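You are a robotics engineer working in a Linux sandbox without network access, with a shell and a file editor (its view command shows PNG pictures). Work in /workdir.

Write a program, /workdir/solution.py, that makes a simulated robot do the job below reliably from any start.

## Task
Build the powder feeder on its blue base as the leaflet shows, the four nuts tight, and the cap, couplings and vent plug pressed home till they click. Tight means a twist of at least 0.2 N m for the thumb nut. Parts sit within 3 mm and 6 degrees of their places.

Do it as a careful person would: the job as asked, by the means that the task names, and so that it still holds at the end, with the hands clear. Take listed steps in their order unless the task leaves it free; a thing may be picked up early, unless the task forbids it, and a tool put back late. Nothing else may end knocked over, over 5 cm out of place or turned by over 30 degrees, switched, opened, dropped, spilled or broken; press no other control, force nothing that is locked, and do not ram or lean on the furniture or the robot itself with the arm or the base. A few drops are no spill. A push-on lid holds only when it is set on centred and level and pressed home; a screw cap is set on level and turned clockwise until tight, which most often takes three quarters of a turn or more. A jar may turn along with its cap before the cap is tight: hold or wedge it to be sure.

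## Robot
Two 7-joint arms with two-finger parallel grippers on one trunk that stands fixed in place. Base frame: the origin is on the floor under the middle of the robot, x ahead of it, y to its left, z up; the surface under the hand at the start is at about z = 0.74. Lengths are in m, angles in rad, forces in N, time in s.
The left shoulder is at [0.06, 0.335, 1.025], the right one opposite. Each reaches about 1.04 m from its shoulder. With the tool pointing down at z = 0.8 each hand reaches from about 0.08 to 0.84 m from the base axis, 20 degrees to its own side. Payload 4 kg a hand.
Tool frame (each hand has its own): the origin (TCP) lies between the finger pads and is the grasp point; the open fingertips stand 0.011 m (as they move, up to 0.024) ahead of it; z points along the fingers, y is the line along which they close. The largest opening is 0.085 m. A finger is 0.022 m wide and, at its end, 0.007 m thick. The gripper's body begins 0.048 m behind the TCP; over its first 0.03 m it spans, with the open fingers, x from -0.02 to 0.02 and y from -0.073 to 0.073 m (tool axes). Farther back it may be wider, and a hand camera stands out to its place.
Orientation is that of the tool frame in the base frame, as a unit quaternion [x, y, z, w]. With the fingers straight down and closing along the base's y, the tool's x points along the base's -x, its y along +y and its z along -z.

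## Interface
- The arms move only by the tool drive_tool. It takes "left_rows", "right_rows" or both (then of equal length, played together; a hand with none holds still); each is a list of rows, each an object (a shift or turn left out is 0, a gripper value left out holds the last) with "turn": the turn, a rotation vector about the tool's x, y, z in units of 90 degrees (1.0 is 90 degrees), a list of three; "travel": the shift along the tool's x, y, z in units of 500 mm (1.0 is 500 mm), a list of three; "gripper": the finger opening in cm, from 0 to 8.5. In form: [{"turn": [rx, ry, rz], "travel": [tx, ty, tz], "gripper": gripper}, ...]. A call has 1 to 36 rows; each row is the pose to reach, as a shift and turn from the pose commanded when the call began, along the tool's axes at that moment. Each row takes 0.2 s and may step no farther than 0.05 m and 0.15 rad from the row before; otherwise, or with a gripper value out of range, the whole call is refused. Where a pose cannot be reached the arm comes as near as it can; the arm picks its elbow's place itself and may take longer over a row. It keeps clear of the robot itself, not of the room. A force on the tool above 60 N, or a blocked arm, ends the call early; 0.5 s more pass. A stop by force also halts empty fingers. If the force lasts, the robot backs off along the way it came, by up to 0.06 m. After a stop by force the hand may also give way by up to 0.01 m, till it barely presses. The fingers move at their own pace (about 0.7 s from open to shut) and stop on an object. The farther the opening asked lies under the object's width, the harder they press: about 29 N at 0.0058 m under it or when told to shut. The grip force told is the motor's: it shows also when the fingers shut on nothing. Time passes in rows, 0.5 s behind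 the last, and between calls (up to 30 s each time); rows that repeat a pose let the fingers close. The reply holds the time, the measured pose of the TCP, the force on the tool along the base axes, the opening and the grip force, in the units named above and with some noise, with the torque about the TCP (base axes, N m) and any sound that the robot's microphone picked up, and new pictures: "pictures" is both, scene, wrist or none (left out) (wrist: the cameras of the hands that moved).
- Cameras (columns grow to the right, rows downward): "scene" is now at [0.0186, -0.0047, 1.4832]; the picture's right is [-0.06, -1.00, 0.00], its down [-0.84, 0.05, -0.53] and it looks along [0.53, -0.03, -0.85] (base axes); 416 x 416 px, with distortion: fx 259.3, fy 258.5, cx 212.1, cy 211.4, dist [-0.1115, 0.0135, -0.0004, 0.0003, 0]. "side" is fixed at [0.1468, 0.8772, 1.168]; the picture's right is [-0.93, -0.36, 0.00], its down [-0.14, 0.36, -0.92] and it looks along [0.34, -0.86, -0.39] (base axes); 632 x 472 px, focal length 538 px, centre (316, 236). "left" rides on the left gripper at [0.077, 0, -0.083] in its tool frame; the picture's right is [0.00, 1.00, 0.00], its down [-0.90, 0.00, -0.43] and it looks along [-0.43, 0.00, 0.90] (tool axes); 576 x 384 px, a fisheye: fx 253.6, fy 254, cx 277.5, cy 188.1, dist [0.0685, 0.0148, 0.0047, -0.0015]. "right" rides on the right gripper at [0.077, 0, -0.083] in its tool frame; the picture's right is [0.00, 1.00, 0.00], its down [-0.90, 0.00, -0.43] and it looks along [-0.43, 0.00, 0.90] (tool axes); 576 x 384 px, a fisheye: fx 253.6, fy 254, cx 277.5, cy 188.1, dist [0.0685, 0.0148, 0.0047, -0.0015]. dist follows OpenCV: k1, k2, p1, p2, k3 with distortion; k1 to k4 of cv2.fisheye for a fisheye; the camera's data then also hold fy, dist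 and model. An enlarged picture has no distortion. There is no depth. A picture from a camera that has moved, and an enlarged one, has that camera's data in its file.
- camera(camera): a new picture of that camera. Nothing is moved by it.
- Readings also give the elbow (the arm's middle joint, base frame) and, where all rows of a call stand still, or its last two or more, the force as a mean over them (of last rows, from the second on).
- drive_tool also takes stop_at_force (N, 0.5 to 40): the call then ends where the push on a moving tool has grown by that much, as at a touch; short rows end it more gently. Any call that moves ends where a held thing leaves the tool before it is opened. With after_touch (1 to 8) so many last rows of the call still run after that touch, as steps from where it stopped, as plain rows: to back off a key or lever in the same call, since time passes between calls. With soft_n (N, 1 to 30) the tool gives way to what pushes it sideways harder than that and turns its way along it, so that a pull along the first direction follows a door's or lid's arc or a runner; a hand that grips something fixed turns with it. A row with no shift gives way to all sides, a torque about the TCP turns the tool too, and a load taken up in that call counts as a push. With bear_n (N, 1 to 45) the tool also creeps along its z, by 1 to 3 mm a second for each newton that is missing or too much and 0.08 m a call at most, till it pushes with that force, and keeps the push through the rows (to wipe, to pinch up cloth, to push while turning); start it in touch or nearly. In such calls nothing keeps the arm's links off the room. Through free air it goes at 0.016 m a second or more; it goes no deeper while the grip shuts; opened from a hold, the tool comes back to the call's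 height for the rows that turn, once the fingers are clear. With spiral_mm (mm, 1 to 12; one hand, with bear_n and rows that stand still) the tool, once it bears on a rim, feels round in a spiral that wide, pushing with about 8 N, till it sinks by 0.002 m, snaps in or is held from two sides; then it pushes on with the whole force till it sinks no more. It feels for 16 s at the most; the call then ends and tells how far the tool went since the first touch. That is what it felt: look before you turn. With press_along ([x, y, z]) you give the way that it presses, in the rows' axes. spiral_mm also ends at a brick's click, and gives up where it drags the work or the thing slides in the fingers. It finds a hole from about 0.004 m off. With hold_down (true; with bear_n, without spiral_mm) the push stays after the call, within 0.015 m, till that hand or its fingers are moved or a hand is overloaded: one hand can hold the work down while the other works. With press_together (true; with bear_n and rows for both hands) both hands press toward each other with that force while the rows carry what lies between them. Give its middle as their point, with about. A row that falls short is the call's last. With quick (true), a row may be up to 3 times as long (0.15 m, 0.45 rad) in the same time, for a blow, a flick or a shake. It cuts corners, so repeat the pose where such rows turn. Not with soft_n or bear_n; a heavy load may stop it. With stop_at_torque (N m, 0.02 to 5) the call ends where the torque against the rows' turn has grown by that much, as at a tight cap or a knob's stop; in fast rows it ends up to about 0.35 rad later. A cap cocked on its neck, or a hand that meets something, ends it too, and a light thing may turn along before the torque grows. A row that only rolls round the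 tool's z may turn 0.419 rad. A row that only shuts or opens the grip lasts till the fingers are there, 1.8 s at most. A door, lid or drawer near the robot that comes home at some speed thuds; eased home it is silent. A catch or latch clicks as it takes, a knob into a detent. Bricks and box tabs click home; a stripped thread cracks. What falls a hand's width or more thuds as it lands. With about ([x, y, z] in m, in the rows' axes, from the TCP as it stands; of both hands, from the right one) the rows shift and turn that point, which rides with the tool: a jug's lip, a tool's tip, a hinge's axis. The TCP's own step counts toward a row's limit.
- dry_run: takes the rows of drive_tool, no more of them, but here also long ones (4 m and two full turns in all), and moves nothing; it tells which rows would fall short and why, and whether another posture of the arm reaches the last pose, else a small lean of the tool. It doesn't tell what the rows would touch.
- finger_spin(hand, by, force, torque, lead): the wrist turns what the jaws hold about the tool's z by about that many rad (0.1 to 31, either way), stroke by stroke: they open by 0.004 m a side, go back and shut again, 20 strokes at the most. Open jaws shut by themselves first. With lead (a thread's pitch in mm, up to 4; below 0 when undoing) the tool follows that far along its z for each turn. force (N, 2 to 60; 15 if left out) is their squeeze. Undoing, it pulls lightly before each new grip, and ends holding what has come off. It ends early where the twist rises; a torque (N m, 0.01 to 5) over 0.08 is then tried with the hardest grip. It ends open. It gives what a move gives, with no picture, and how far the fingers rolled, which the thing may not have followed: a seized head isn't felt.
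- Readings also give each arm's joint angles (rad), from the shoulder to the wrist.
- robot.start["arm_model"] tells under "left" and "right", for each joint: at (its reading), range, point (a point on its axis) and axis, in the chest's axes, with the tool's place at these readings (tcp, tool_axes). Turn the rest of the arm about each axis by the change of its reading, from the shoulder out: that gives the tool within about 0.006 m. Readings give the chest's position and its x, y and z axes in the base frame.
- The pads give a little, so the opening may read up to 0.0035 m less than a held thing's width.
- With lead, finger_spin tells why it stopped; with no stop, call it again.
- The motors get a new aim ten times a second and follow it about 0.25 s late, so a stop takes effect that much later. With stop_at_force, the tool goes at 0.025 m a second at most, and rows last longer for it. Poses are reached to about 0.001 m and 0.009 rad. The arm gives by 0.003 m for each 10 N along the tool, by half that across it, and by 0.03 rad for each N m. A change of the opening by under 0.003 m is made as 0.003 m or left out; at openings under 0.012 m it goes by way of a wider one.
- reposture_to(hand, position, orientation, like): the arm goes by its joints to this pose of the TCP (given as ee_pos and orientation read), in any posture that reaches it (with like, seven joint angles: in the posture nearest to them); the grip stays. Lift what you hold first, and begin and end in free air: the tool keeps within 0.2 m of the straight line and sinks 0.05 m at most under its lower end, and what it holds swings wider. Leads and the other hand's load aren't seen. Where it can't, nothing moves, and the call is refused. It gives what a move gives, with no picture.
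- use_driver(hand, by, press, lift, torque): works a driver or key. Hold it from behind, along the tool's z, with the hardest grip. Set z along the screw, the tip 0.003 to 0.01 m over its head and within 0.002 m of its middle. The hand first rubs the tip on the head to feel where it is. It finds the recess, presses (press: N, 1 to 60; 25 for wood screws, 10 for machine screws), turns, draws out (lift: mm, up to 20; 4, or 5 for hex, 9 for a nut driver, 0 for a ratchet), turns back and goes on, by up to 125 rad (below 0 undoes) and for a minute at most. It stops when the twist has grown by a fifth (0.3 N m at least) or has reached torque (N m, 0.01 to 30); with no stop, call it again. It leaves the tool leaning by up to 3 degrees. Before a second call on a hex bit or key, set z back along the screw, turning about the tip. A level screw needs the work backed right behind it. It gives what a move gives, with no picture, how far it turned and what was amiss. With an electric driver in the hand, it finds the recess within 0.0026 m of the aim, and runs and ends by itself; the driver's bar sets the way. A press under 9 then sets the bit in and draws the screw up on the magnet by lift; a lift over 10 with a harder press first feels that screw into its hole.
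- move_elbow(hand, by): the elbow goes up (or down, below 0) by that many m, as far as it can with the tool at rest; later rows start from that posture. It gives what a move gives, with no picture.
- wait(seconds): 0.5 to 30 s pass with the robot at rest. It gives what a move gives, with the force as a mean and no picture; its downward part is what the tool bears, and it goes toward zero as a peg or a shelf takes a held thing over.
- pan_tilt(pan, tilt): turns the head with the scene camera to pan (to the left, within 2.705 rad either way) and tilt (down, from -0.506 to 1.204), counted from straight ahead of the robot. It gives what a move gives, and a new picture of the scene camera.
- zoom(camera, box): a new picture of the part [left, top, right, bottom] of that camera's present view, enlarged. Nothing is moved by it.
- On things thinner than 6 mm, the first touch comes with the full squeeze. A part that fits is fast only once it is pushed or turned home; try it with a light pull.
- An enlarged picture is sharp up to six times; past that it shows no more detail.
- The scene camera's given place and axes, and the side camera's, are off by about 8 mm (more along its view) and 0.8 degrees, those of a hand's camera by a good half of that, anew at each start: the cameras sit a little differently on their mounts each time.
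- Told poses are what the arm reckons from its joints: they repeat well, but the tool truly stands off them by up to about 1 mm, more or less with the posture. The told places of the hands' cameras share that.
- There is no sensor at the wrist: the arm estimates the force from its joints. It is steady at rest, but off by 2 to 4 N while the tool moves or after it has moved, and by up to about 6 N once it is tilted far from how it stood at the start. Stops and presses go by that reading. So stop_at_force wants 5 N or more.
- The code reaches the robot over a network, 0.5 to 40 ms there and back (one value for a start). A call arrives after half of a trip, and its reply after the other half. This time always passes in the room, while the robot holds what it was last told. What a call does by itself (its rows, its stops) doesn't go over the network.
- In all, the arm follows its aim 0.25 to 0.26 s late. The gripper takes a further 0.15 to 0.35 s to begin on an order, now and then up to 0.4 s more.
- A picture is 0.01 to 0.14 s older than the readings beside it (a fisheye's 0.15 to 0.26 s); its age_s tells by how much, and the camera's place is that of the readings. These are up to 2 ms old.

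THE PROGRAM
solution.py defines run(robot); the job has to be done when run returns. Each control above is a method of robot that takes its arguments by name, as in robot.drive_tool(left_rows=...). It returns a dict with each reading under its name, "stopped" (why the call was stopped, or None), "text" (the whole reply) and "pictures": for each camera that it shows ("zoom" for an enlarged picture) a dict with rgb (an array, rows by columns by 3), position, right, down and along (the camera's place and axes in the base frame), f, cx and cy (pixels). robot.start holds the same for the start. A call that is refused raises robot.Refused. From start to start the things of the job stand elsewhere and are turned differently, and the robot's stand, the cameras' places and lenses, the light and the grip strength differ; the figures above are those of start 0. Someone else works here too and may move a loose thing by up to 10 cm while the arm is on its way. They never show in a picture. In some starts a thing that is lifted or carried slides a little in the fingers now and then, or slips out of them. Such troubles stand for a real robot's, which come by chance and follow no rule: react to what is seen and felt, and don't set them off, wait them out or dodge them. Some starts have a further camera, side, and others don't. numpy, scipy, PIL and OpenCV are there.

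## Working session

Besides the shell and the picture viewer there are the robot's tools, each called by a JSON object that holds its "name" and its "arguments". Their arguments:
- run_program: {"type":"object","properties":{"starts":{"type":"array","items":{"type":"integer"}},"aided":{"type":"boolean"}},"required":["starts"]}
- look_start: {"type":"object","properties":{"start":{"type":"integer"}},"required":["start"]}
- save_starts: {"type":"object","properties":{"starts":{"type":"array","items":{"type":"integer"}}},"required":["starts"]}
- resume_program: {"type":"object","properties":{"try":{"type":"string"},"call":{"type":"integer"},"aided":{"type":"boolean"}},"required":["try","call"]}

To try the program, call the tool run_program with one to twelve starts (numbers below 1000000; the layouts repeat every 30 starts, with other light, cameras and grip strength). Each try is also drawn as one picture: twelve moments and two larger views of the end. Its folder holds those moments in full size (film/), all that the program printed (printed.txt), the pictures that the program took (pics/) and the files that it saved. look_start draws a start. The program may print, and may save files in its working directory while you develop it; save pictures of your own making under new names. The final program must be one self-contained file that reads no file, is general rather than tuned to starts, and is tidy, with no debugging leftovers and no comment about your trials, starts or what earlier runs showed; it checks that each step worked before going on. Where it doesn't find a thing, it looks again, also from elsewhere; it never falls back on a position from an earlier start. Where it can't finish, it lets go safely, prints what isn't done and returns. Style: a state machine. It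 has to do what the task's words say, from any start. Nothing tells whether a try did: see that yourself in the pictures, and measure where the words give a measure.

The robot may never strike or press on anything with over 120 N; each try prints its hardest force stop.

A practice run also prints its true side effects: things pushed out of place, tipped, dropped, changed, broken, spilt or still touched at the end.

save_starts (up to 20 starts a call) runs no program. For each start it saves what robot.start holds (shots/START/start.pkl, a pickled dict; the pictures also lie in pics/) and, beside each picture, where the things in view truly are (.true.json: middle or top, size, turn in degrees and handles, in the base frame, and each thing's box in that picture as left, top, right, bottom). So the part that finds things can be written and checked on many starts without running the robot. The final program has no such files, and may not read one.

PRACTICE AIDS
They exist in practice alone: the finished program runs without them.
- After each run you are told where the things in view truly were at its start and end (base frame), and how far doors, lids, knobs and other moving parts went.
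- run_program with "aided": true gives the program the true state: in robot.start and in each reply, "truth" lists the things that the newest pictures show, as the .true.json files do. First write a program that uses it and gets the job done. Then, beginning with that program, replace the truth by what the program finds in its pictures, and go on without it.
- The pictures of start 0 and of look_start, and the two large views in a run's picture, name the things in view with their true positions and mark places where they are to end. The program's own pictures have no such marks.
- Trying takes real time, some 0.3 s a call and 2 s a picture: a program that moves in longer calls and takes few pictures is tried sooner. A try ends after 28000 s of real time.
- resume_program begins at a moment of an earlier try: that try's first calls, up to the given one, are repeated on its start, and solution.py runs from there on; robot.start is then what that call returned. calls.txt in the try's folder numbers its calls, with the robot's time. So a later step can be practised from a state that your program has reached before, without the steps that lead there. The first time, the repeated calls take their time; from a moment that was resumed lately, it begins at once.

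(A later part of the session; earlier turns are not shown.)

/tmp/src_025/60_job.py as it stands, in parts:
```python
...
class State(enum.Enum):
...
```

{"name": "run_program", "arguments": {"starts": [100,101,102,103,104,105,106,107,108,109,110,111], "aided": false}}

```text
start 100: the program ran to its end; ended at 2024 s after 1013 calls; force stops 0; side effects: none; picture: runs/025_start100/film.png
truly, at the start (base frame, m): feeder drive base middle [0.611, 0.042, 0.793], turned -92.0 degrees; glide ring middle [0.578, 0.445, 0.745], turned -105.0 degrees; metering disc middle [0.459, 0.413, 0.749], turned 71.0 degrees; chamber ring middle [0.695, 0.273, 0.766], turned -83.0 degrees; chamber cover middle [0.457, 0.255, 0.756], turned -107.0 degrees; white spreader shoe middle [0.77, 0.111, 0.767], turned 69.0 degrees; black suction shoe middle [0.474, -0.25, 0.767], turned -75.0 degrees; hopper funnel middle [0.783, -0.064, 0.768], turned 113.0 degrees; stirrer cone middle [0.419, -0.205, 0.776], turned -24.0 degrees; sight tube middle [0.694, 0.446, 0.768], turned -109.0 degrees; powder sieve middle [0.567, -0.207, 0.75], turned -168.0 degrees; hopper lid middle [0.824, -0.29, 0.75], turned -143.0 degrees; red hub cap middle [0.402, 0.05, 0.747], turned 44.0 degrees; thumb nut middle [0.452, -0.366, 0.747], turned -83.0 degrees; thumb nut middle [0.528, -0.082, 0.747], turned -18.0 degrees; thumb nut middle [0.505, -0.167, 0.747], turned -178.0 degrees
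truly, at the end (base frame, m): feeder drive base middle [0.611, 0.042, 0.793], turned -92.0 degrees; glide ring middle [0.611, 0.06, 0.78], turned -121.0 degrees; metering disc middle [0.612, 0.06, 0.794], turned -2.0 degrees; chamber ring middle [0.611, 0.06, 0.796], turned -84.0 degrees; chamber cover middle [0.612, 0.06, 0.838], turned -92.0 degrees; white spreader shoe middle [0.609, 0.097, 0.819], turned 87.0 degrees; black suction shoe middle [0.607, 0.025, 0.819], turned -91.0 degrees; hopper funnel middle [0.642, 0.06, 0.863], turned 141.0 degrees; stirrer cone middle [0.642, 0.06, 0.878], turned 20.0 degrees; sight tube middle [0.642, 0.06, 0.909], turned -141.0 degrees; powder sieve middle [0.643, 0.06, 0.937], turned 175.0 degrees; hopper lid middle [0.644, 0.06, 0.949], turned -99.0 degrees; red hub cap middle [0.611, 0.06, 0.812], turned 29.0 degrees; thumb nut middle [0.667, 0.113, 0.839], turned -156.0 degrees; thumb nut middle [0.559, 0.116, 0.839], turned -6.0 degrees; thumb nut middle [0.664, 0.005, 0.839], turned 146.0 degrees
Setback in pick: the nut is not seen where it was
Setback in inspect: the nut is not where it was
The feeder is built.

start 101: the program ran to its end; ended at 1984 s after 994 calls; force stops 0; side effects: none; picture: runs/025_start101/film.png
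truly, at the start (base frame, m): feeder drive base middle [0.484, -0.057, 0.793], turned 101.0 degrees; glide ring middle [0.52, 0.344, 0.745], turned -74.0 degrees; metering disc middle [0.293, 0.259, 0.749], turned 32.0 degrees; chamber ring middle [0.544, 0.19, 0.766], turned -80.0 degrees; chamber cover middle [0.293, 0.073, 0.756], turned -92.0 degrees; white spreader shoe middle [0.628, -0.334, 0.767], turned -77.0 degrees; black suction shoe middle [0.544, -0.476, 0.767], turned -117.0 degrees; hopper funnel middle [0.31, -0.483, 0.768], turned -179.0 degrees; stirrer cone middle [0.262, -0.12, 0.776], turned 133.0 degrees; sight tube middle [0.364, 0.402, 0.768], turned -51.0 degrees; powder sieve middle [0.631, -0.196, 0.75], turned 167.0 degrees; hopper lid middle [0.715, -0.357, 0.75], turned 53.0 degrees; red hub cap middle [0.603, 0.077, 0.747], turned -89.0 degrees; thumb nut middle [0.303, -0.385, 0.747], turned -13.0 degrees; thumb nut middle [0.373, -0.33, 0.747], turned 143.0 degrees; thumb nut middle [0.335, -0.067, 0.747], turned 118.0 degrees
truly, at the end (base frame, m): feeder drive base middle [0.484, -0.057, 0.793], turned 101.0 degrees; glide ring middle [0.488, -0.075, 0.78], turned -139.0 degrees; metering disc middle [0.488, -0.074, 0.794], turned 11.0 degrees; chamber ring middle [0.488, -0.075, 0.796], turned -130.0 degrees; chamber cover middle [0.488, -0.075, 0.838], turned 101.0 degrees; white spreader shoe middle [0.498, -0.109, 0.819], turned -80.0 degrees; black suction shoe middle [0.485, -0.039, 0.819], turned -80.0 degrees; hopper funnel middle [0.459, -0.08, 0.863], turned -124.0 degrees; stirrer cone middle [0.459, -0.08, 0.878], turned 114.0 degrees; sight tube middle [0.459, -0.081, 0.909], turned -100.0 degrees; powder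 sieve middle [0.459, -0.081, 0.937], turned 178.0 degrees; hopper lid middle [0.46, -0.081, 0.949], turned 94.0 degrees; red hub cap middle [0.488, -0.075, 0.812], turned -124.0 degrees; thumb nut middle [0.531, -0.012, 0.839], turned -44.0 degrees; thumb nut middle [0.445, -0.138, 0.839], turned 112.0 degrees; thumb nut middle [0.551, -0.118, 0.839], turned 84.0 degrees
Setback in pick: the fingers did not close on the yellow coupling
The feeder is built.

start 102: the program ran to its end; ended at 1980 s after 1007 calls; force stops 0; side effects: none; picture: runs/025_start102/film.png
truly, at the start (base frame, m): feeder drive base middle [0.402, 0.16, 0.793], turned 24.0 degrees; glide ring middle [0.426, 0.56, 0.745], turned -106.0 degrees; metering disc middle [0.319, 0.631, 0.749], turned 105.0 degrees; chamber ring middle [0.532, 0.37, 0.766], turned -176.0 degrees; chamber cover middle [0.315, 0.355, 0.756], turned 4.0 degrees; white spreader shoe middle [0.678, 0.086, 0.767], turned -107.0 degrees; black suction shoe middle [0.358, -0.277, 0.767], turned -175.0 degrees; hopper funnel middle [0.527, -0.034, 0.773], turned -90.0 degrees; stirrer cone middle [0.284, -0.142, 0.776], turned 54.0 degrees; sight tube middle [0.233, 0.481, 0.768], turned -170.0 degrees; powder sieve middle [0.323, -0.058, 0.75], turned -13.0 degrees; hopper lid middle [0.697, -0.044, 0.75], turned -133.0 degrees; red hub cap middle [0.286, -0.258, 0.747], turned -87.0 degrees; thumb nut middle [0.551, 0.185, 0.747], turned 90.0 degrees; thumb nut middle [0.244, 0.226, 0.747], turned 81.0 degrees; thumb nut middle [0.39, -0.043, 0.747], turned 32.0 degrees
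truly, at the end (base frame, m): feeder drive base middle [0.402, 0.16, 0.793], turned 23.0 degrees; glide ring middle [0.386, 0.153, 0.78], turned 168.0 degrees; metering disc middle [0.386, 0.153, 0.794], turned 24.0 degrees; chamber ring middle [0.386, 0.154, 0.796], turned 132.0 degrees; chamber cover middle [0.386, 0.153, 0.838], turned 23.0 degrees; white spreader shoe middle [0.355, 0.135, 0.819], turned -158.0 degrees; black suction shoe middle [0.421, 0.164, 0.819], turned -157.0 degrees; hopper funnel middle [0.374, 0.181, 0.863], turned -66.0 degrees; stirrer cone middle [0.374, 0.181, 0.878], turned -12.0 degrees; sight tube middle [0.374, 0.181, 0.909], turned 93.0 degrees; powder sieve middle [0.375, 0.182, 0.937], turned 26.0 degrees; hopper lid middle [0.375, 0.182, 0.949], turned -96.0 degrees; red hub cap middle [0.386, 0.153, 0.812], turned 178.0 degrees; thumb nut middle [0.358, 0.082, 0.839], turned 36.0 degrees; thumb nut middle [0.315, 0.181, 0.839], turned 2.0 degrees; thumb nut middle [0.414, 0.224, 0.839], turned 16.0 degrees
Setback in pick: the glide ring is not seen where it was
Setback in inspect: the glide ring is not where it was
The feeder is built.

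start 103: the program ran to its end; ended at 1921 s after 935 calls; force stops 0; side effects: none; picture: runs/025_start103/film.png
truly, at the start (base frame, m): feeder drive base middle [0.504, 0.006, 0.793], turned -172.0 degrees; glide ring middle [0.333, 0.422, 0.745], turned 44.0 degrees; metering disc middle [0.317, 0.1, 0.749], turned -85.0 degrees; chamber ring middle [0.501, 0.237, 0.766], turned -86.0 degrees; chamber cover middle [0.346, 0.259, 0.756], turned -83.0 degrees; white spreader shoe middle [0.365, -0.22, 0.767], turned -115.0 degrees; black suction shoe middle [0.421, -0.205, 0.767], turned -103.0 degrees; hopper funnel middle [0.68, 0.034, 0.768], turned -18.0 degrees; stirrer cone middle [0.505, 0.122, 0.776], turned 178.0 degrees; sight tube middle [0.618, 0.456, 0.768], turned -118.0 degrees; powder sieve middle [0.294, -0.409, 0.75], turned 170.0 degrees; hopper lid middle [0.393, -0.333, 0.75], turned -74.0 degrees; red hub cap middle [0.673, -0.291, 0.747], turned 150.0 degrees; thumb nut middle [0.373, -0.081, 0.747], turned -99.0 degrees; thumb nut middle [0.313, -0.128, 0.747], turned 177.0 degrees; thumb nut middle [0.391, -0.401, 0.747], turned 106.0 degrees
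truly, at the end (base frame, m): feeder drive base middle [0.504, 0.006, 0.793], turned -172.0 degrees; glide ring middle [0.522, 0.008, 0.78], turned -38.0 degrees; metering disc middle [0.522, 0.008, 0.794], turned -172.0 degrees; chamber ring middle [0.522, 0.009, 0.796], turned -49.0 degrees; chamber cover middle [0.522, 0.009, 0.838], turned -172.0 degrees; white spreader shoe middle [0.557, 0.018, 0.819], turned 8.0 degrees; black suction shoe middle [0.485, 0.008, 0.819], turned 11.0 degrees; hopper funnel middle [0.526, -0.021, 0.863], turned -39.0 degrees; stirrer cone middle [0.526, -0.021, 0.878], turned -174.0 degrees; sight tube middle [0.527, -0.021, 0.909], turned -169.0 degrees; powder sieve middle [0.528, -0.021, 0.937], turned -77.0 degrees; hopper lid middle [0.529, -0.021, 0.949], turned -20.0 degrees; red hub cap middle [0.522, 0.009, 0.812], turned -157.0 degrees; thumb nut middle [0.476, -0.052, 0.839], turned -115.0 degrees; thumb nut middle [0.568, 0.07, 0.839], turned -159.0 degrees; thumb nut middle [0.583, -0.037, 0.839], turned 88.0 degrees
The feeder is built.

start 104: the program ran to its end; ended at 3156 s after 1843 calls; force stops 0; side effects: feeder vent on the floor; picture: runs/025_start104/film.png
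truly, at the start (base frame, m): feeder drive base middle [0.643, 0.094, 0.793], turned 96.0 degrees; glide ring middle [0.779, 0.444, 0.745], turned 168.0 degrees; metering disc middle [0.583, 0.49, 0.749], turned 28.0 degrees; chamber ring middle [0.663, 0.279, 0.766], turned -95.0 degrees; chamber cover middle [0.477, 0.298, 0.756], turned 175.0 degrees; white spreader shoe middle [0.82, -0.187, 0.767], turned 76.0 degrees; black suction shoe middle [0.59, -0.058, 0.767], turned -28.0 degrees; hopper funnel middle [0.801, -0.096, 0.768], turned -110.0 degrees; stirrer cone middle [0.643, -0.325, 0.776], turned 5.0 degrees; sight tube middle [0.688, 0.446, 0.768], turned 94.0 degrees; powder sieve middle [0.483, 0.09, 0.75], turned -138.0 degrees; hopper lid middle [0.582, -0.159, 0.75], turned 88.0 degrees; red hub cap middle [0.489, 0.022, 0.747], turned 166.0 degrees; thumb nut middle [0.497, -0.239, 0.747], turned -45.0 degrees; thumb nut middle [0.466, -0.05, 0.747], turned -61.0 degrees; thumb nut middle [0.503, -0.334, 0.747], turned -171.0 degrees
truly, at the end (base frame, m): feeder drive base middle [0.643, 0.094, 0.793], turned 96.0 degrees; glide ring middle [0.645, 0.076, 0.78], turned 175.0 degrees; metering disc middle [0.644, 0.076, 0.794], turned 6.0 degrees; chamber ring middle [0.644, 0.076, 0.796], turned -90.0 degrees; chamber cover middle [0.645, 0.076, 0.838], turned 96.0 degrees; white spreader shoe middle [0.652, 0.041, 0.819], turned 97.0 degrees; black suction shoe middle [0.645, 0.112, 0.819], turned 95.0 degrees; hopper funnel middle [0.801, -0.096, 0.768], turned -110.0 degrees; stirrer cone middle [0.643, -0.325, 0.776], turned 5.0 degrees; sight tube middle [0.688, 0.446, 0.768], turned 94.0 degrees; powder sieve middle [0.483,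 0.09, 0.75], turned -138.0 degrees; hopper lid middle [0.582, -0.159, 0.75], turned 88.0 degrees; red hub cap middle [0.645, 0.076, 0.812], turned -174.0 degrees; thumb nut middle [0.693, 0.135, 0.839], turned -38.0 degrees; thumb nut middle [0.704, 0.028, 0.839], turned -43.0 degrees; thumb nut middle [0.596, 0.017, 0.839], turned 168.0 degrees
Setback in pick: the disc slipped out of the fingers
Setback in pick: the cover is not seen where it was
Setback in inspect: the cover is not where it was
Setback in align: the vent plug slipped out of the fingers
Setback in search: not found: vent plug
Setback in choose: there is no grip for the part
Setback in search: not found: vent plug
Setback in choose: there is no grip for the part
Setback in search: not found: vent plug
Setback in search: not found: vent plug
Setback in search: not found: vent plug
Not done: vent plug, funnel, stirrer, sight tube, sieve, lid

start 105: the program ran to its end; ended at 1922 s after 965 calls; force stops 0; side effects: none; picture: runs/025_start105/film.png
truly, at the start (base frame, m): feeder drive base middle [0.497, -0.001, 0.793], turned -95.0 degrees; glide ring middle [0.461, 0.401, 0.745], turned 86.0 degrees; metering disc middle [0.299, 0.47, 0.749], turned -30.0 degrees; chamber ring middle [0.528, 0.237, 0.766], turned 179.0 degrees; chamber cover middle [0.339, 0.227, 0.756], turned 0.0 degrees; white spreader shoe middle [0.329, -0.104, 0.767], turned -85.0 degrees; black suction shoe middle [0.403, -0.322, 0.767], turned 158.0 degrees; hopper funnel middle [0.653, -0.268, 0.768], turned 32.0 degrees; stirrer cone middle [0.671, 0.073, 0.776], turned 67.0 degrees; sight tube middle [0.43, 0.496, 0.768], turned 116.0 degrees; powder sieve middle [0.326, -0.291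, 0.75], turned 91.0 degrees; hopper lid middle [0.716, 0.003, 0.75], turned -65.0 degrees; red hub cap middle [0.322, -0.182, 0.747], turned -53.0 degrees; thumb nut middle [0.326, 0.051, 0.747], turned 114.0 degrees; thumb nut middle [0.384, 0.055, 0.747], turned -102.0 degrees; thumb nut middle [0.275, -0.398, 0.747], turned 173.0 degrees
truly, at the end (base frame, m): feeder drive base middle [0.497, -0.001, 0.793], turned -95.0 degrees; glide ring middle [0.499, 0.017, 0.78], turned 102.0 degrees; metering disc middle [0.498, 0.017, 0.794], turned -95.0 degrees; chamber ring middle [0.499, 0.017, 0.796], turned 144.0 degrees; chamber cover middle [0.499, 0.017, 0.838], turned -95.0 degrees; white spreader shoe middle [0.498, 0.053, 0.819], turned -95.0 degrees; black suction shoe middle [0.492, -0.019, 0.819], turned -97.0 degrees; hopper funnel middle [0.529, 0.014, 0.863], turned 56.0 degrees; stirrer cone middle [0.529, 0.014, 0.878], turned 47.0 degrees; sight tube middle [0.53, 0.014, 0.909], turned 65.0 degrees; powder sieve middle [0.53, 0.014, 0.937], turned 130.0 degrees; hopper lid middle [0.531, 0.014, 0.949], turned -85.0 degrees; red hub cap middle [0.498, 0.017, 0.812], turned -13.0 degrees; thumb nut middle [0.547, -0.042, 0.839], turned 24.0 degrees; thumb nut middle [0.45, 0.076, 0.839], turned 135.0 degrees; thumb nut middle [0.557, 0.066, 0.839], turned 122.0 degrees
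Setback in align: the glide ring slipped out of the fingers
Setback in align: the nut slipped out of the fingers
The feeder is built.

start 106: the program ran to its end; ended at 1865 s after 909 calls; force stops 0; side effects: none; picture: runs/025_start106/film.png
truly, at the start (base frame, m): feeder drive base middle [0.46, 0.055, 0.793], turned 116.0 degrees; glide ring middle [0.507, 0.496, 0.745], turned -114.0 degrees; metering disc middle [0.399, 0.544, 0.749], turned -43.0 degrees; chamber ring middle [0.634, 0.356, 0.766], turned 31.0 degrees; chamber cover middle [0.402, 0.317, 0.756], turned -97.0 degrees; white spreader shoe middle [0.523, -0.32, 0.767], turned -168.0 degrees; black suction shoe middle [0.793, -0.208, 0.767], turned 77.0 degrees; hopper funnel middle [0.681, -0.086, 0.768], turned -5.0 degrees; stirrer cone middle [0.615, 0.093, 0.776], turned 81.0 degrees; sight tube middle [0.58, 0.498, 0.768], turned 176.0 degrees; powder sieve middle [0.584, -0.357, 0.75], turned -91.0 degrees; hopper lid middle [0.424, -0.324, 0.75], turned -145.0 degrees; red hub cap middle [0.697, -0.326, 0.747], turned -109.0 degrees; thumb nut middle [0.375, -0.109, 0.747], turned 132.0 degrees; thumb nut middle [0.432, -0.227, 0.747], turned -2.0 degrees; thumb nut middle [0.437, -0.142, 0.747], turned -64.0 degrees
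truly, at the end (base frame, m): feeder drive base middle [0.46, 0.055, 0.793], turned 116.0 degrees; glide ring middle [0.468, 0.038, 0.78], turned -177.0 degrees; metering disc middle [0.468, 0.038, 0.794], turned -154.0 degrees; chamber ring middle [0.469, 0.039, 0.796], turned -16.0 degrees; chamber cover middle [0.468, 0.038, 0.838], turned 116.0 degrees; white spreader shoe middle [0.487, 0.008, 0.819], turned 117.0 degrees; black suction shoe middle [0.456, 0.073, 0.819], turned 116.0 degrees; hopper funnel middle [0.441, 0.026, 0.863], turned 20.0 degrees; stirrer cone middle [0.441, 0.026, 0.878], turned 92.0 degrees; sight tube middle [0.442, 0.026, 0.909], turned 127.0 degrees; powder sieve middle [0.442, 0.026, 0.937], turned -50.0 degrees; hopper lid middle [0.442, 0.026, 0.949], turned -105.0 degrees; red hub cap middle [0.468, 0.039, 0.812], turned -66.0 degrees; thumb nut middle [0.54, 0.014, 0.839], turned 140.0 degrees; thumb nut middle [0.493, 0.111, 0.839], turned -21.0 degrees; thumb nut middle [0.396, 0.063, 0.839], turned 177.0 degrees
The feeder is built.

start 107: the program ran to its end; ended at 2107 s after 1057 calls; force stops 0; side effects: none; picture: runs/025_start107/film.png
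truly, at the start (base frame, m): feeder drive base middle [0.659, 0.064, 0.793], turned -19.0 degrees; glide ring middle [0.463, 0.42, 0.745], turned -180.0 degrees; metering disc middle [0.429, 0.535, 0.749], turned 120.0 degrees; chamber ring middle [0.623, 0.319, 0.766], turned -85.0 degrees; chamber cover middle [0.412, 0.231, 0.756], turned -179.0 degrees; white spreader shoe middle [0.427, 0.054, 0.767], turned 66.0 degrees; black suction shoe middle [0.45, -0.35, 0.767], turned 59.0 degrees; hopper funnel middle [0.526, -0.179, 0.768], turned -163.0 degrees; stirrer cone middle [0.45, -0.107, 0.776], turned -97.0 degrees; sight tube middle [0.559, 0.582, 0.768], turned 172.0 degrees; powder sieve middle [0.672, -0.342, 0.75], turned 62.0 degrees; hopper lid middle [0.359, -0.192, 0.75], turned 170.0 degrees; red hub cap middle [0.797, -0.205, 0.747], turned 62.0 degrees; thumb nut middle [0.338, -0.316, 0.747], turned 29.0 degrees; thumb nut middle [0.728, -0.099, 0.747], turned 31.0 degrees; thumb nut middle [0.502, 0.005, 0.747], turned 90.0 degrees
truly, at the end (base frame, m): feeder drive base middle [0.659, 0.064, 0.793], turned -19.0 degrees; glide ring middle [0.642, 0.07, 0.78], turned 27.0 degrees; metering disc middle [0.641, 0.069, 0.794], turned -19.0 degrees; chamber ring middle [0.641, 0.07, 0.796], turned -101.0 degrees; chamber cover middle [0.642, 0.069, 0.838], turned -19.0 degrees; white spreader shoe middle [0.606, 0.078, 0.819], turned 161.0 degrees; black suction shoe middle [0.674, 0.054, 0.819], turned 160.0 degrees; hopper funnel middle [0.653, 0.097, 0.863], turned -139.0 degrees; stirrer cone middle [0.653, 0.097, 0.878], turned -72.0 degrees; sight tube middle [0.653, 0.097, 0.909], turned 123.0 degrees; powder sieve middle [0.653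, 0.097, 0.937], turned 28.0 degrees; hopper lid middle [0.654, 0.096, 0.949], turned -104.0 degrees; red hub cap middle [0.642, 0.07, 0.812], turned 87.0 degrees; thumb nut middle [0.71, 0.103, 0.839], turned 14.0 degrees; thumb nut middle [0.608, 0.138, 0.839], turned 102.0 degrees; thumb nut middle [0.573, 0.036, 0.839], turned 56.0 degrees
Setback in align: the glide ring slipped out of the fingers
Setback in pick: the nut slipped out of the fingers
Setback in pick: the funnel slipped out of the fingers
The feeder is built.

start 108: the program ran to its end; ended at 2224 s after 1041 calls; force stops 0; side effects: none; picture: runs/025_start108/film.png
truly, at the start (base frame, m): feeder drive base middle [0.602, -0.047, 0.793], turned -81.0 degrees; glide ring middle [0.698, 0.343, 0.745], turned -33.0 degrees; metering disc middle [0.439, 0.375, 0.749], turned -109.0 degrees; chamber ring middle [0.669, 0.133, 0.766], turned 82.0 degrees; chamber cover middle [0.467, 0.203, 0.756], turned -86.0 degrees; white spreader shoe middle [0.762, -0.123, 0.767], turned 84.0 degrees; black suction shoe middle [0.784, -0.176, 0.767], turned 78.0 degrees; hopper funnel middle [0.438, 0.062, 0.768], turned -10.0 degrees; stirrer cone middle [0.42, -0.02, 0.776], turned 153.0 degrees; sight tube middle [0.696, 0.269, 0.768], turned -173.0 degrees; powder sieve middle [0.804, -0.288, 0.75], turned 25.0 degrees; hopper lid middle [0.435, -0.243, 0.75], turned -116.0 degrees; red hub cap middle [0.376, -0.029, 0.747], turned -99.0 degrees; thumb nut middle [0.517, -0.199, 0.747], turned -90.0 degrees; thumb nut middle [0.508, -0.394, 0.747], turned 44.0 degrees; thumb nut middle [0.431, -0.167, 0.747], turned -149.0 degrees
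truly, at the end (base frame, m): feeder drive base middle [0.612, -0.056, 0.793], turned -81.0 degrees; glide ring middle [0.609, -0.039, 0.78], turned -40.0 degrees; metering disc middle [0.609, -0.039, 0.794], turned 100.0 degrees; chamber ring middle [0.609, -0.038, 0.796], turned 62.0 degrees; chamber cover middle [0.609, -0.038, 0.838], turned -81.0 degrees; white spreader shoe middle [0.6, -0.003, 0.819], turned 98.0 degrees; black suction shoe middle [0.612, -0.074, 0.819], turned 99.0 degrees; hopper funnel middle [0.639, -0.033, 0.863], turned -31.0 degrees; stirrer cone middle [0.639, -0.033, 0.878], turned 57.0 degrees; sight tube middle [0.639, -0.033, 0.909], turned -179.0 degrees; powder sieve middle [0.64, -0.033, 0.937], turned 64.0 degrees; hopper lid middle [0.64, -0.033, 0.949], turned -2.0 degrees; red hub cap middle [0.609, -0.038, 0.812], turned -102.0 degrees; thumb nut middle [0.671, -0.083, 0.839], turned 170.0 degrees; thumb nut middle [0.565, -0.101, 0.839], turned 44.0 degrees; thumb nut middle [0.547, 0.006, 0.839], turned -157.0 degrees
Setback in screw: the cover is not seen well
Setback in align: the cover is not where it was
The feeder is built.

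start 109: the program ran to its end; ended at 1989 s after 995 calls; force stops 0; side effects: none; picture: runs/025_start109/film.png
truly, at the start (base frame, m): feeder drive base middle [0.366, 0.022, 0.793], turned 93.0 degrees; glide ring middle [0.627, 0.427, 0.745], turned -136.0 degrees; metering disc middle [0.414, 0.39, 0.749], turned 86.0 degrees; chamber ring middle [0.612, 0.22, 0.766], turned -20.0 degrees; chamber cover middle [0.412, 0.23, 0.756], turned -77.0 degrees; white spreader shoe middle [0.624, -0.113, 0.767], turned 114.0 degrees; black suction shoe middle [0.451, -0.333, 0.767], turned 47.0 degrees; hopper funnel middle [0.495, 0.071, 0.768], turned 83.0 degrees; stirrer cone middle [0.653, 0.004, 0.776], turned 108.0 degrees; sight tube middle [0.487, 0.502, 0.768], turned 127.0 degrees; powder sieve middle [0.361, -0.19, 0.75], turned 71.0 degrees; hopper lid middle [0.362, -0.414, 0.75], turned 26.0 degrees; red hub cap middle [0.441, -0.151, 0.747], turned -112.0 degrees; thumb nut middle [0.562, 0.043, 0.747], turned 88.0 degrees; thumb nut middle [0.296, -0.119, 0.747], turned -21.0 degrees; thumb nut middle [0.695, -0.244, 0.747], turned -151.0 degrees
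truly, at the end (base frame, m): feeder drive base middle [0.366, 0.022, 0.793], turned 93.0 degrees; glide ring middle [0.367, 0.004, 0.78], turned 160.0 degrees; metering disc middle [0.367, 0.005, 0.794], turned 3.0 degrees; chamber ring middle [0.367, 0.004, 0.796], turned -77.0 degrees; chamber cover middle [0.368, 0.004, 0.838], turned 93.0 degrees; white spreader shoe middle [0.373, -0.031, 0.819], turned 92.0 degrees; black suction shoe middle [0.37, 0.041, 0.819], turned 92.0 degrees; hopper funnel middle [0.338, 0.003, 0.863], turned 101.0 degrees; stirrer cone middle [0.338, 0.003, 0.878], turned 140.0 degrees; sight tube middle [0.339, 0.003, 0.909], turned 70.0 degrees; powder sieve middle [0.339, 0.003, 0.937], turned 88.0 degrees; hopper lid middle [0.339, 0.003, 0.949], turned 73.0 degrees; red hub cap middle [0.367, 0.004, 0.812], turned -126.0 degrees; thumb nut middle [0.419, 0.061, 0.839], turned 125.0 degrees; thumb nut middle [0.316, -0.052, 0.839], turned -49.0 degrees; thumb nut middle [0.311, 0.056, 0.839], turned -156.0 degrees
Setback in pick: the glide ring is not seen where it was
Setback in inspect: the glide ring is not where it was
The feeder is built.

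start 110: the program ran to its end; ended at 2106 s after 1047 calls; force stops 0; side effects: none; picture: runs/025_start110/film.png
truly, at the start (base frame, m): feeder drive base middle [0.464, 0.129, 0.793], turned -83.0 degrees; glide ring middle [0.531, 0.47, 0.745], turned -39.0 degrees; metering disc middle [0.536, 0.637, 0.749], turned -172.0 degrees; chamber ring middle [0.587, 0.316, 0.766], turned -94.0 degrees; chamber cover middle [0.383, 0.415, 0.756], turned -164.0 degrees; white spreader shoe middle [0.628, 0.041, 0.767], turned 27.0 degrees; black suction shoe middle [0.295, 0.057, 0.767], turned 4.0 degrees; hopper funnel middle [0.723, -0.064, 0.768], turned -48.0 degrees; stirrer cone middle [0.593, 0.159, 0.776], turned -99.0 degrees; sight tube middle [0.427, 0.587, 0.768], turned 51.0 degrees; powder sieve middle [0.348, -0.3, 0.75], turned 156.0 degrees; hopper lid middle [0.419, -0.188, 0.75], turned 6.0 degrees; red hub cap middle [0.627, 0.111, 0.747], turned 173.0 degrees; thumb nut middle [0.409, -0.03, 0.747], turned -18.0 degrees; thumb nut middle [0.356, -0.013, 0.747], turned -119.0 degrees; thumb nut middle [0.429, -0.119, 0.747], turned -140.0 degrees
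truly, at the end (base frame, m): feeder drive base middle [0.464, 0.128, 0.793], turned -83.0 degrees; glide ring middle [0.462, 0.146, 0.78], turned -147.0 degrees; metering disc middle [0.462, 0.146, 0.794], turned 99.0 degrees; chamber ring middle [0.462, 0.146, 0.796], turned -146.0 degrees; chamber cover middle [0.462, 0.146, 0.838], turned -82.0 degrees; white spreader shoe middle [0.453, 0.182, 0.819], turned 97.0 degrees; black suction shoe middle [0.463, 0.111, 0.819], turned -84.0 degrees; hopper funnel middle [0.492, 0.15, 0.863], turned -26.0 degrees; stirrer cone middle [0.492, 0.15, 0.878], turned -106.0 degrees; sight tube middle [0.492, 0.149, 0.909], turned -1.0 degrees; powder sieve middle [0.492, 0.149, 0.937], turned -152.0 degrees; hopper lid middle [0.493, 0.15, 0.949], turned 29.0 degrees; red hub cap middle [0.462, 0.146, 0.812], turned -166.0 degrees; thumb nut middle [0.523, 0.1, 0.839], turned -62.0 degrees; thumb nut middle [0.415, 0.086, 0.839], turned -127.0 degrees; thumb nut middle [0.402, 0.193, 0.839], turned -140.0 degrees
Setback in align: the glide ring slipped out of the fingers
Setback in align: the nut slipped out of the fingers
The feeder is built.

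start 111: the program ran to its end; ended at 2045 s after 1043 calls; force stops 0; side effects: none; picture: runs/025_start111/film.png
truly, at the start (base frame, m): feeder drive base middle [0.635, -0.01, 0.793], turned -92.0 degrees; glide ring middle [0.726, 0.446, 0.745], turned -63.0 degrees; metering disc middle [0.493, 0.346, 0.749], turned -173.0 degrees; chamber ring middle [0.75, 0.18, 0.766], turned 3.0 degrees; chamber cover middle [0.508, 0.184, 0.756], turned -76.0 degrees; white spreader shoe middle [0.601, -0.168, 0.767], turned 10.0 degrees; black suction shoe middle [0.765, -0.025, 0.767], turned -168.0 degrees; hopper funnel middle [0.7, -0.422, 0.761], turned -157.0 degrees; stirrer cone middle [0.589, -0.317, 0.776], turned 26.0 degrees; sight tube middle [0.696, 0.303, 0.768], turned -145.0 degrees; powder sieve middle [0.921, -0.363, 0.75], turned -56.0 degrees; hopper lid middle [0.619, -0.485, 0.75], turned 179.0 degrees; red hub cap middle [0.505, -0.124, 0.747], turned -127.0 degrees; thumb nut middle [0.51, -0.19, 0.747], turned 104.0 degrees; thumb nut middle [0.528, -0.339, 0.747], turned -58.0 degrees; thumb nut middle [0.449, -0.261, 0.747], turned 75.0 degrees
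truly, at the end (base frame, m): feeder drive base middle [0.635, -0.01, 0.793], turned -92.0 degrees; glide ring middle [0.636, 0.009, 0.78], turned -80.0 degrees; metering disc middle [0.636, 0.009, 0.794], turned -92.0 degrees; chamber ring middle [0.636, 0.008, 0.796], turned -44.0 degrees; chamber cover middle [0.635, 0.008, 0.838], turned -92.0 degrees; white spreader shoe middle [0.633, 0.044, 0.819], turned -91.0 degrees; black suction shoe middle [0.63, -0.028, 0.819], turned -93.0 degrees; hopper funnel middle [0.665, 0.007, 0.863], turned 43.0 degrees; stirrer cone middle [0.665, 0.007, 0.878], turned -21.0 degrees; sight tube middle [0.665, 0.006, 0.909], turned -148.0 degrees; powder sieve middle [0.666, 0.007, 0.937], turned 17.0 degrees; hopper lid middle [0.666, 0.007, 0.949], turned 147.0 degrees; red hub cap middle [0.636, 0.008, 0.812], turned -100.0 degrees; thumb nut middle [0.687, -0.048, 0.839], turned 52.0 degrees; thumb nut middle [0.579, -0.043, 0.839], turned -56.0 degrees; thumb nut middle [0.692, 0.06, 0.839], turned 46.0 degrees
The feeder is built.
```

```bash
cd /workdir; ls runs/025_start103 runs/025_start103/film; python -c "
from PIL import Image
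import glob
for f in sorted(glob.glob('runs/025_start103/film/*'))[-4:]+['runs/025_start103/film.png']: print(f,Image.open(f).size)"
```

```text
runs/025_start103:
calls.txt
film
film.png
pics
printed.txt
solution.py

runs/025_start103/film:
00_0s.png
01_40s.png
02_74s.png
03_131s.png
04_190s.png
05_266s.png
06_416s.png
07_754s.png
08_1222s.png
09_1468s.png
10_1714s.png
11_1921s.png
runs/025_start103/film/08_1222s.png (640, 400)
runs/025_start103/film/09_1468s.png (640, 400)
runs/025_start103/film/10_1714s.png (640, 400)
runs/025_start103/film/11_1921s.png (640, 400)
runs/025_start103/film.png (1280, 1000)
```

View /workdir/runs/025_start103/film.png

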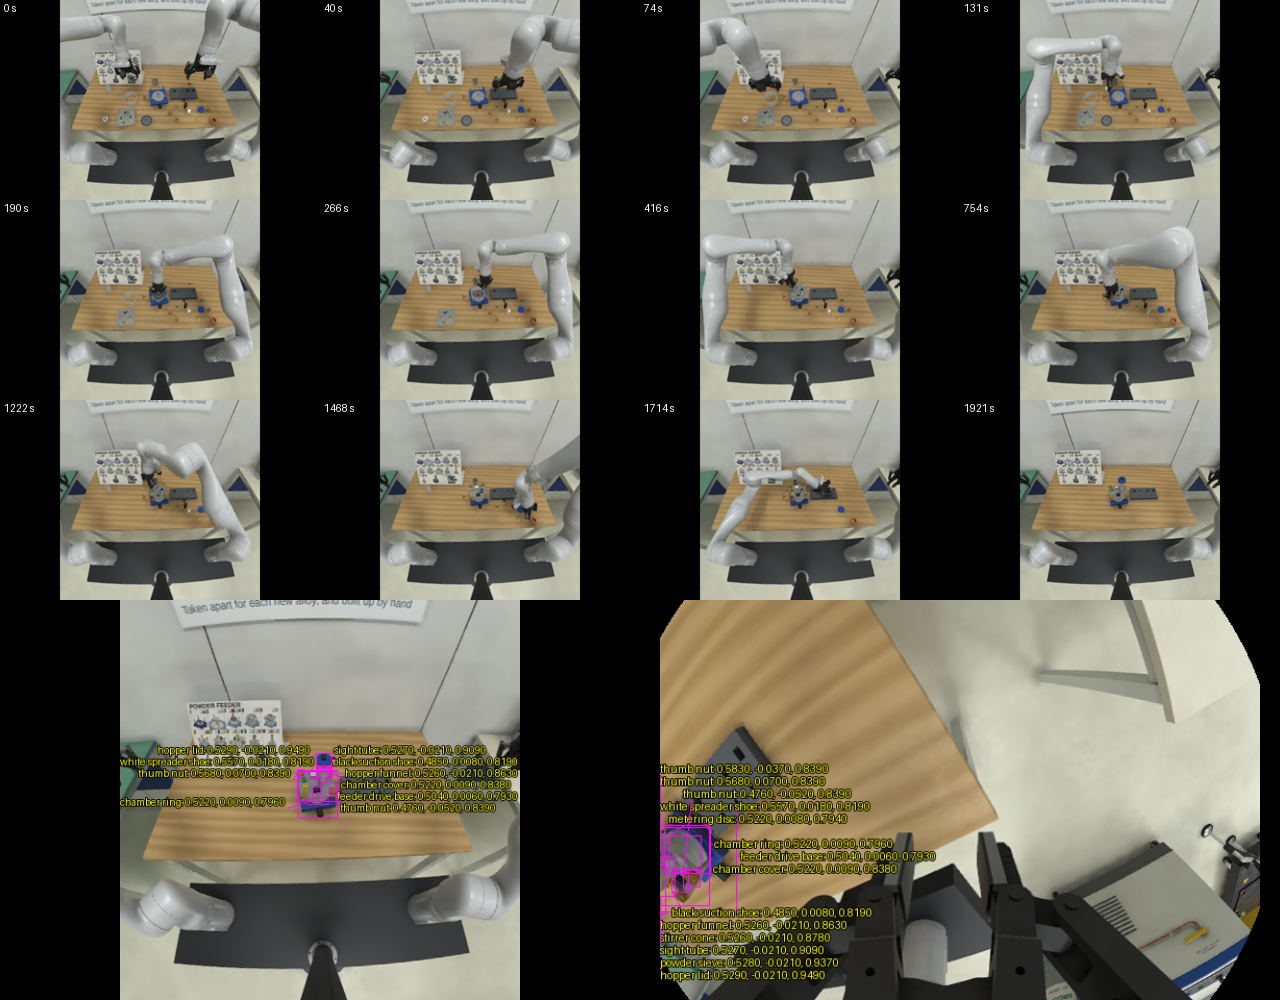

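```bash
cd /workdir; for s in 24 27 39 40; do echo == $s; awk '/>> funnel/{p=1} p' runs/021_start$s/log.txt | grep -E "truth (hopper|sight|powder)|>> (sight|sieve|lid|vent|funnel)|bear_n" | tail -42 | sed -E 's/ j \[.*//; s/  +/ /g; s/\{.*\} /PRESS /' | cut -c1-110 | tail -24; done | head -110
```

```text
== 24
941 1978s truth sight tube [664. -31. 958. -99. 0.]
945 1980s truth sight tube [665. -31. 950. -99. 0.]
946 1981s truth sight tube [664. -32. 948. -99. 0.]
947 1982s truth sight tube [664. -31. 944. -99. 0.]
948 1985s truth sight tube [665. -31. 910. -99. 0.]
952 1989s >> sieve r SET c0.4 hc0.1 w52 | d533 t10 s0.09 room 25 | d667 t10 s0.09 room 25
965 2011s truth powder sieve [ 573. -264. 785. -75. 0.]
966 2014s truth powder sieve [ 583. -74. 976. -154. 0.]
969 2017s truth powder sieve [ 665. -31. 960. -154. 0.]
973 2020s truth powder sieve [ 665. -31. 953. -154. 0.]
974 2021s truth powder sieve [ 664. -31. 950. -154. 0.]
975 2022s truth powder sieve [ 664. -31. 948. -154. 0.]
976 2023s truth powder sieve [ 664. -31. 937. -154. 0.]
980 2026s >> lid r SET c0.1 hc0.0 w56 | d576 t10 s0.16 room 25 | d670 t10 s0.13 room 25
992 2044s truth hopper lid [ 634. -536. 785. -151. 0.]
993 2048s truth hopper lid [ 582. -73. 987. -154. 1.]
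996 2052s truth hopper lid [ 664. -31. 970. -154. 0.]
1000 2054s truth hopper lid [ 664. -31. 963. -154. 0.]
1001 2055s truth hopper lid [ 664. -31. 961. -154. 0.]
1002 2056s truth hopper lid [ 664. -31. 959. -154. 1.]
1003 2057s truth hopper lid [ 665. -31. 950. -154. 1.]
1007 2060s >> vent plug r CLICK c0.2 hc0.0 w18 | d581 t10 s0.09 room 25 | d676 t10 s0.22 room 25
1031 2092s truth powder sieve [ 666. -31. 937. -154. 0.]
1031 2092s drive r n12 PRESS [663.4 -32.6 986.3] F [-3. -2.5 22.5] w18.1 g40
== 27
787 1742s truth sight tube [515. 416. 803. 76. 0.]
788 1745s truth sight tube [456. 89. 978. 51. 0.]
791 1748s truth sight tube [510. 42. 957. 51. 0.]
795 1751s truth sight tube [511. 42. 950. 51. 0.]
796 1752s truth sight tube [511. 42. 946. 51. 0.]
798 1757s truth sight tube [511. 41. 909. 51. 0.]
802 1760s >> sieve l SET c0.0 hc0.0 w52 | d516 t0 s0.16 room 25 | d593 t0 s0.00 room 25
814 1775s truth powder sieve [332. -98. 785. 137. 0.]
815 1778s truth powder sieve [ 454. 91. 1006. 172. 0.]
818 1781s truth powder sieve [510. 41. 961. 172. 0.]
822 1784s truth powder sieve [511. 41. 954. 172. 0.]
823 1784s truth powder sieve [511. 41. 952. 172. 0.]
824 1785s truth powder sieve [511. 41. 948. 172. 1.]
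825 1787s truth powder sieve [510. 41. 937. 173. 0.]
829 1790s >> lid l SET c0.0 hc0.0 w56 | d570 t0 s0.22 room 25 | d597 t0 s0.00 room 25
841 1806s truth hopper lid [ 272. -191. 785. 92. 1.]
842 1809s truth hopper lid [ 455. 89. 1020. 127. 1.]
845 1812s truth hopper lid [510. 41. 971. 127. 1.]
849 1814s truth hopper lid [510. 41. 964. 127. 1.]
850 1816s truth hopper lid [510. 41. 961. 126. 1.]
851 1816s truth hopper lid [510. 41. 959. 126. 1.]
852 1818s truth hopper lid [510. 41. 950. 126. 1.]
856 1821s >> vent plug r CLICK c0.2 hc0.0 w18 | d474 t-10 s0.00 room 25 | d664 t-10 s0.06 room 25
881 1854s drive r n12 PRESS [509.2 44.5 987.1] F [-2.3 -3. 22. ] w18.1 g36
== 39
830 1724s truth sight tube [321. 152. 980. -67. 5.]
833 1727s truth sight tube [356. 91. 957. -67. 0.]
837 1730s truth sight tube [356. 91. 951. -67. 1.]
838 1731s truth sight tube [356. 91. 948. -67. 1.]
839 1731s truth sight tube [356. 91. 946. -67. 1.]
840 1734s truth sight tube [356. 91. 910. -67. 0.]
844 1738s >> sieve l SET c0.2 hc0.1 w52 | d608 t10 s0.24 room 25 | d410 t10 s0.02 room 25
856 1755s truth powder sieve [ 353. -251. 785. -114. 0.]
857 1761s truth powder sieve [310. 168. 985. -80. 0.]
860 1764s truth powder sieve [356. 91. 961. -80. 0.]
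864 1767s truth powder sieve [356. 91. 955. -80. 0.]
865 1768s truth powder sieve [356. 91. 951. -80. 0.]
866 1768s truth powder sieve [356. 91. 949. -80. 0.]
867 1770s truth powder sieve [356. 91. 937. -80. 0.]
871 1774s >> lid r SET c0.1 hc0.0 w56 | d588 t0 s0.00 room 25 | d578 t0 s0.00 room 25
884 1793s truth hopper lid [ 644. -325. 785. 66. 1.]
885 1797s truth hopper lid [ 321. 23. 1005. 115. 0.]
888 1800s truth hopper lid [357. 91. 971. 115. 0.]
892 1803s truth hopper lid [356. 91. 964. 115. 1.]
893 1804s truth hopper lid [355. 90. 961. 115. 1.]
894 1804s truth hopper lid [356. 89. 958. 115. 1.]
895 1806s truth hopper lid [357. 91. 950. 115. 0.]
899 1809s >> vent plug r CLICK c0.1 hc0.0 w18 | d472 t0 s0.27 room 25 | d585 t0 s0.00 room 25
923 1839s drive r n12 PRESS [357.6 92.6 985.1] F [-0.1 -5.2 22.1] w18.0 g36
== 40
854 1821s truth sight tube [ 694. 446. 803. -109. 0.]
855 1824s truth sight tube [ 575. 97. 957. -141. 0.]
858 1828s truth sight tube [ 640. 59. 956. -141. 0.]
862 1830s truth sight tube [ 642. 60. 951. -141. 0.]
863 1831s truth sight tube [ 642. 59. 947. -141. 0.]
864 1832s truth sight tube [ 641. 59. 945. -141. 0.]
865 1835s truth sight tube [ 641. 59. 910. -141. 0.]
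869 1838s >> sieve l SET c0.7 hc0.1 w52 | d696 t10 s0.51 room 14 | d634 t10 s0.00 room 25
881 1854s truth powder sieve [ 567. -206. 785. -168. 0.]
882 1859s truth powder sieve [566. 102. 969. 175. 0.]
885 1862s truth powder sieve [640. 59. 960. 175. 0.]
889 1865s truth powder sieve [640. 60. 954. 175. 0.]
890 1866s truth powder sieve [640. 59. 950. 175. 0.]
892 1868s truth powder sieve [641. 59. 938. 175. 0.]
896 1872s >> lid r SET c0.5 hc0.1 w56 | d669 t18 s0.11 room 25 | d652 t18 s0.00 room 25
909 1892s truth hopper lid [ 823. -290. 784. -143. 0.]
910 1896s truth hopper lid [ 571. -8. 970. -100. 0.]
913 1900s truth hopper lid [ 641. 59. 971. -100. 0.]
917 1902s truth hopper lid [ 640. 59. 965. -100. 0.]
918 1903s truth hopper lid [ 640. 59. 960. -100. 0.]
920 1905s truth hopper lid [640. 58. 949. -99. 0.]
924 1909s >> vent plug r CLICK c0.8 hc0.0 w18 | d555 t10 s0.09 room 25 | d700 t10 s0.55 room 25
948 1940s drive r n12 PRESS [638. 57.9 986. ] F [-7.4 -3.6 21.1] w17.6 g41
949 1941s truth hopper lid [642. 59. 949. -99. 0.]
```

```bash
cd /workdir; for s in 24 40 43 52; do echo == $s; tac runs/021_start$s/log.txt | awk '{print} /INSERT vent/{exit}' | tac | grep -vE "truth vent|^[0-9]+ [0-9]+s [A-Z]+ " | head -14 | sed -E 's/ j \[[^]]*\]//; s/  +/ /g; s/\{.bear.*\} /PRESS /; s/\{.stop.*\} /sf /; s/the force on.*/FORCE/' | cut -c1-130; done
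```

```text
== 24
1027 2086s drive r n3 sf [ 662.2 -33.3 1002.6] F [ 0.3 0.1 -0.1] w18.1 g40 
1028 2087s drive r n1 sf [662.5 -32.1 998.9] F [ 0.3 0.5 -0.3] w18.1 g40 
1029 2088s drive r n1 sf [662.6 -33.5 997.2] F [ 0.9 0.5 -0.5] w18.1 g40 
1030 2089s drive r n4 sf [662.7 -33.3 993.3] F [-0.5 -0.8 6.5] w18.1 g40 
1030 2089s sink left 6.5 xy [ 0.38 -0.57] rot [ 0.03 0.26 -0.32]
1031 2092s truth powder sieve [ 666. -31. 937. -154. 0.]
1031 2092s drive r n12 PRESS [663.4 -32.6 986.3] F [-3. -2.5 22.5] w18.1 g40 heard: snap
1032 2094s drive r n1 [664.2 -32.8 985.9] F [ 0.7 -0.2 -0.3] w32.3 g0 
1033 2095s drive r n3 [663. -32.6 996.4] F [-0.4 0.7 -0.6] w32.3 g0 
1035 2096s verify vent plug sup 0.82 [664.6 -32.25 949.12] z-axis[ 0.75 -0.24] yaw -153.2 eye 161 pts 245
1036 2098s drive l n1 [ 419. 600.4 1029.8] F [ 0.4 -2.4 1. ] w64.5 g0 
1037 2103s drive r n20 [ 418.4 -597.9 1031.1] F [-0.1 -0.6 -1.6] w32.3 g0 
== 40
944 1934s drive r n3 sf [ 637.6 57.9 1002.8] F [-1.2 0.6 -0.5] w17.6 g41 
945 1935s drive r n2 sf [ 636.9 56.7 1000.1] F [-1.2 1.4 -1.3] w17.6 g41 
946 1935s drive r n1 sf [637.5 57.1 997. ] F [-3.4 2. -1.2] w17.6 g41 
947 1937s drive r n4 sf [637.4 57.1 993. ] F [-1.4 -1.1 7.3] w17.6 g41 
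947 1937s sink left 6.3 xy [ 0.09 -0.22] rot [ 0.14 0.22 -0.08]
948 1940s drive r n12 PRESS [638. 57.9 986. ] F [-7.4 -3.6 21.1] w17.6 g41 heard: snap
949 1941s truth hopper lid [642. 59. 949. -99. 0.]
949 1941s drive r n1 [639. 57.8 986.3] F [-3. 1.6 0. ] w32.4 g0 
950 1942s drive r n3 [638.4 57.7 994.6] F [-2.4 0.7 -1. ] w32.4 g0 
952 1943s verify vent plug sup 0.85 [640.21 58.92 949.15] z-axis[0.39 0.16] yaw 28.5 eye 160 pts 245
953 1944s drive l n1 [ 420.4 599.6 1030.8] F [-0.6 -0.4 -1.3] w67.0 g0 
954 1950s drive r n25 [ 419.2 -600.5 1029.6] F [-2.5 0.6 -1.8] w32.4 g0 
== 43
1052 2163s drive r n3 sf [ 527.8 -19.4 1001.3] F [-0.3 -2.2 1.3] w18.0 g31 
1053 2164s drive r n2 sf [528.6 -19.8 998.3] F [-0.9 -1.4 0.9] w18.0 g32 
1054 2164s drive r n1 sf [528.9 -19. 995.5] F [-1.1 -2.1 0.4] w18.0 g32 
1055 2166s drive r n4 sf [528.8 -19.4 990.5] F [-2.4 -2. 6.9] w18.0 g32 
1055 2166s sink left 5.1 xy [ 0.24 -0. ] rot [-0.09 0.22 -0.08]
1056 2169s truth hopper lid [529. -19. 949. -5. 0.]
1056 2169s drive r n12 PRESS [529.1 -19. 983.6] F [-5.3 -3.2 21.6] w18.0 g32 heard: snap
1057 2170s drive r n1 [529.9 -19.1 983.5] F [-2.5 -0.6 -0.5] w31.6 g0 
1058 2171s drive r n3 [ 529. -19.7 1000.5] F [-4.1 -0.8 -1.7] w31.6 g0 
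1060 2172s verify vent plug sup 0.96 [528.45 -19.73 949.46] z-axis[ 0.06 -0.12] yaw 38.4 eye 149 pts 265
1061 2174s drive l n1 [ 419.5 601.1 1030. ] F [-0.6 -2.6 0.8] w64.0 g0 
1062 2179s drive r n19 [ 418.4 -599.7 1029. ] F [-1.9 -0.6 -0.7] w31.6 g0 
== 52
966 1989s drive l n3 sf [ 659.6 150.6 1001.6] F [-0.6 -1.3 1.9] w17.7 g29 
967 1990s drive l n1 sf [660. 150. 999.8] F [ 0.3 -1.4 1.4] w17.7 g29 
968 1991s drive l n1 sf [660.1 150.3 997.6] F [ 0.2 -0.9 2. ] w17.7 g28 
969 1992s drive l n4 sf [659.7 150.3 992.1] F [-1.4 -0.4 10.1] w17.7 g29 
969 1992s sink left 5.4 xy [-0.2 -0.15] rot [0.2 0.21 0.17]
970 1995s drive l n12 PRESS [660. 150.1 985.5] F [-2.8 0.3 21.2] w17.7 g29 heard: snap
971 1997s drive l n1 [660.5 150.7 985.4] F [-0.1 -1.6 1.8] w31.6 g0 
972 1998s drive l n3 [ 660.3 150.6 1002.5] F [ 0.4 -1.9 0.5] w31.6 g0 
974 1999s verify vent plug sup 0.92 [662.04 149.55 949.4 ] z-axis[ 0.23 -0.1 ] yaw 150.8 eye 165 pts 239
975 2004s drive l n17 [ 419.3 598.9 1032. ] F [ 1.5 -1.2 1. ] w31.6 g0 
976 2004s drive r n1 [ 419.9 -600.6 1030.1] F [-1.2 0.1 2.7] w70.4 g0 
```

```bash
cd /workdir
head -5 runs/025_start108/calls.txt; awk '{print $1,$2,$NF}' runs/025_start108/calls.txt | awk '{if($3=="zoom"){z++; if(p=="zoom")r++; else r=1; if(r==4) print "4zoom at call",$1,"t",$2,"zoom#",z} else if($3=="finger_spin") print "spin",$1,$2; p=$3}' | sed -n 8,60p | tr '\n' ';'
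```

```text
1 8.3 s reposture_to
2 16.2 s reposture_to
3 18.1 s drive_tool
4 18.8 s drive_tool
5 22.4 s reposture_to
4zoom at call 99 t 98.3 zoom# 44;spin 294 430.5;spin 299 505.2;spin 336 608.2;spin 341 670.1;spin 346 739.1;spin 380 838.0;spin 385 912.7;spin 390 956.0;spin 395 970.6;spin 452 1102.2;spin 457 1176.1;spin 462 1228.7;4zoom at call 475 t 1237.5 zoom# 168;spin 477 1271.8;spin 482 1343.3;spin 487 1362.8;4zoom at call 505 t 1384.0 zoom# 179;4zoom at call 515 t 1393.0 zoom# 185;spin 517 1423.3;4zoom at call 530 t 1432.1 zoom# 192;spin 532 1449.1;4zoom at call 547 t 1464.7 zoom# 200;spin 549 1483.1;4zoom at call 564 t 1498.7 zoom# 208;spin 566 1547.5;4zoom at call 580 t 1556.9 zoom# 216;spin 582 1572.9;4zoom at call 595 t 1581.8 zoom# 223;spin 597 1596.4;4zoom at call 612 t 1611.4 zoom# 231;spin 614 1626.2;
```

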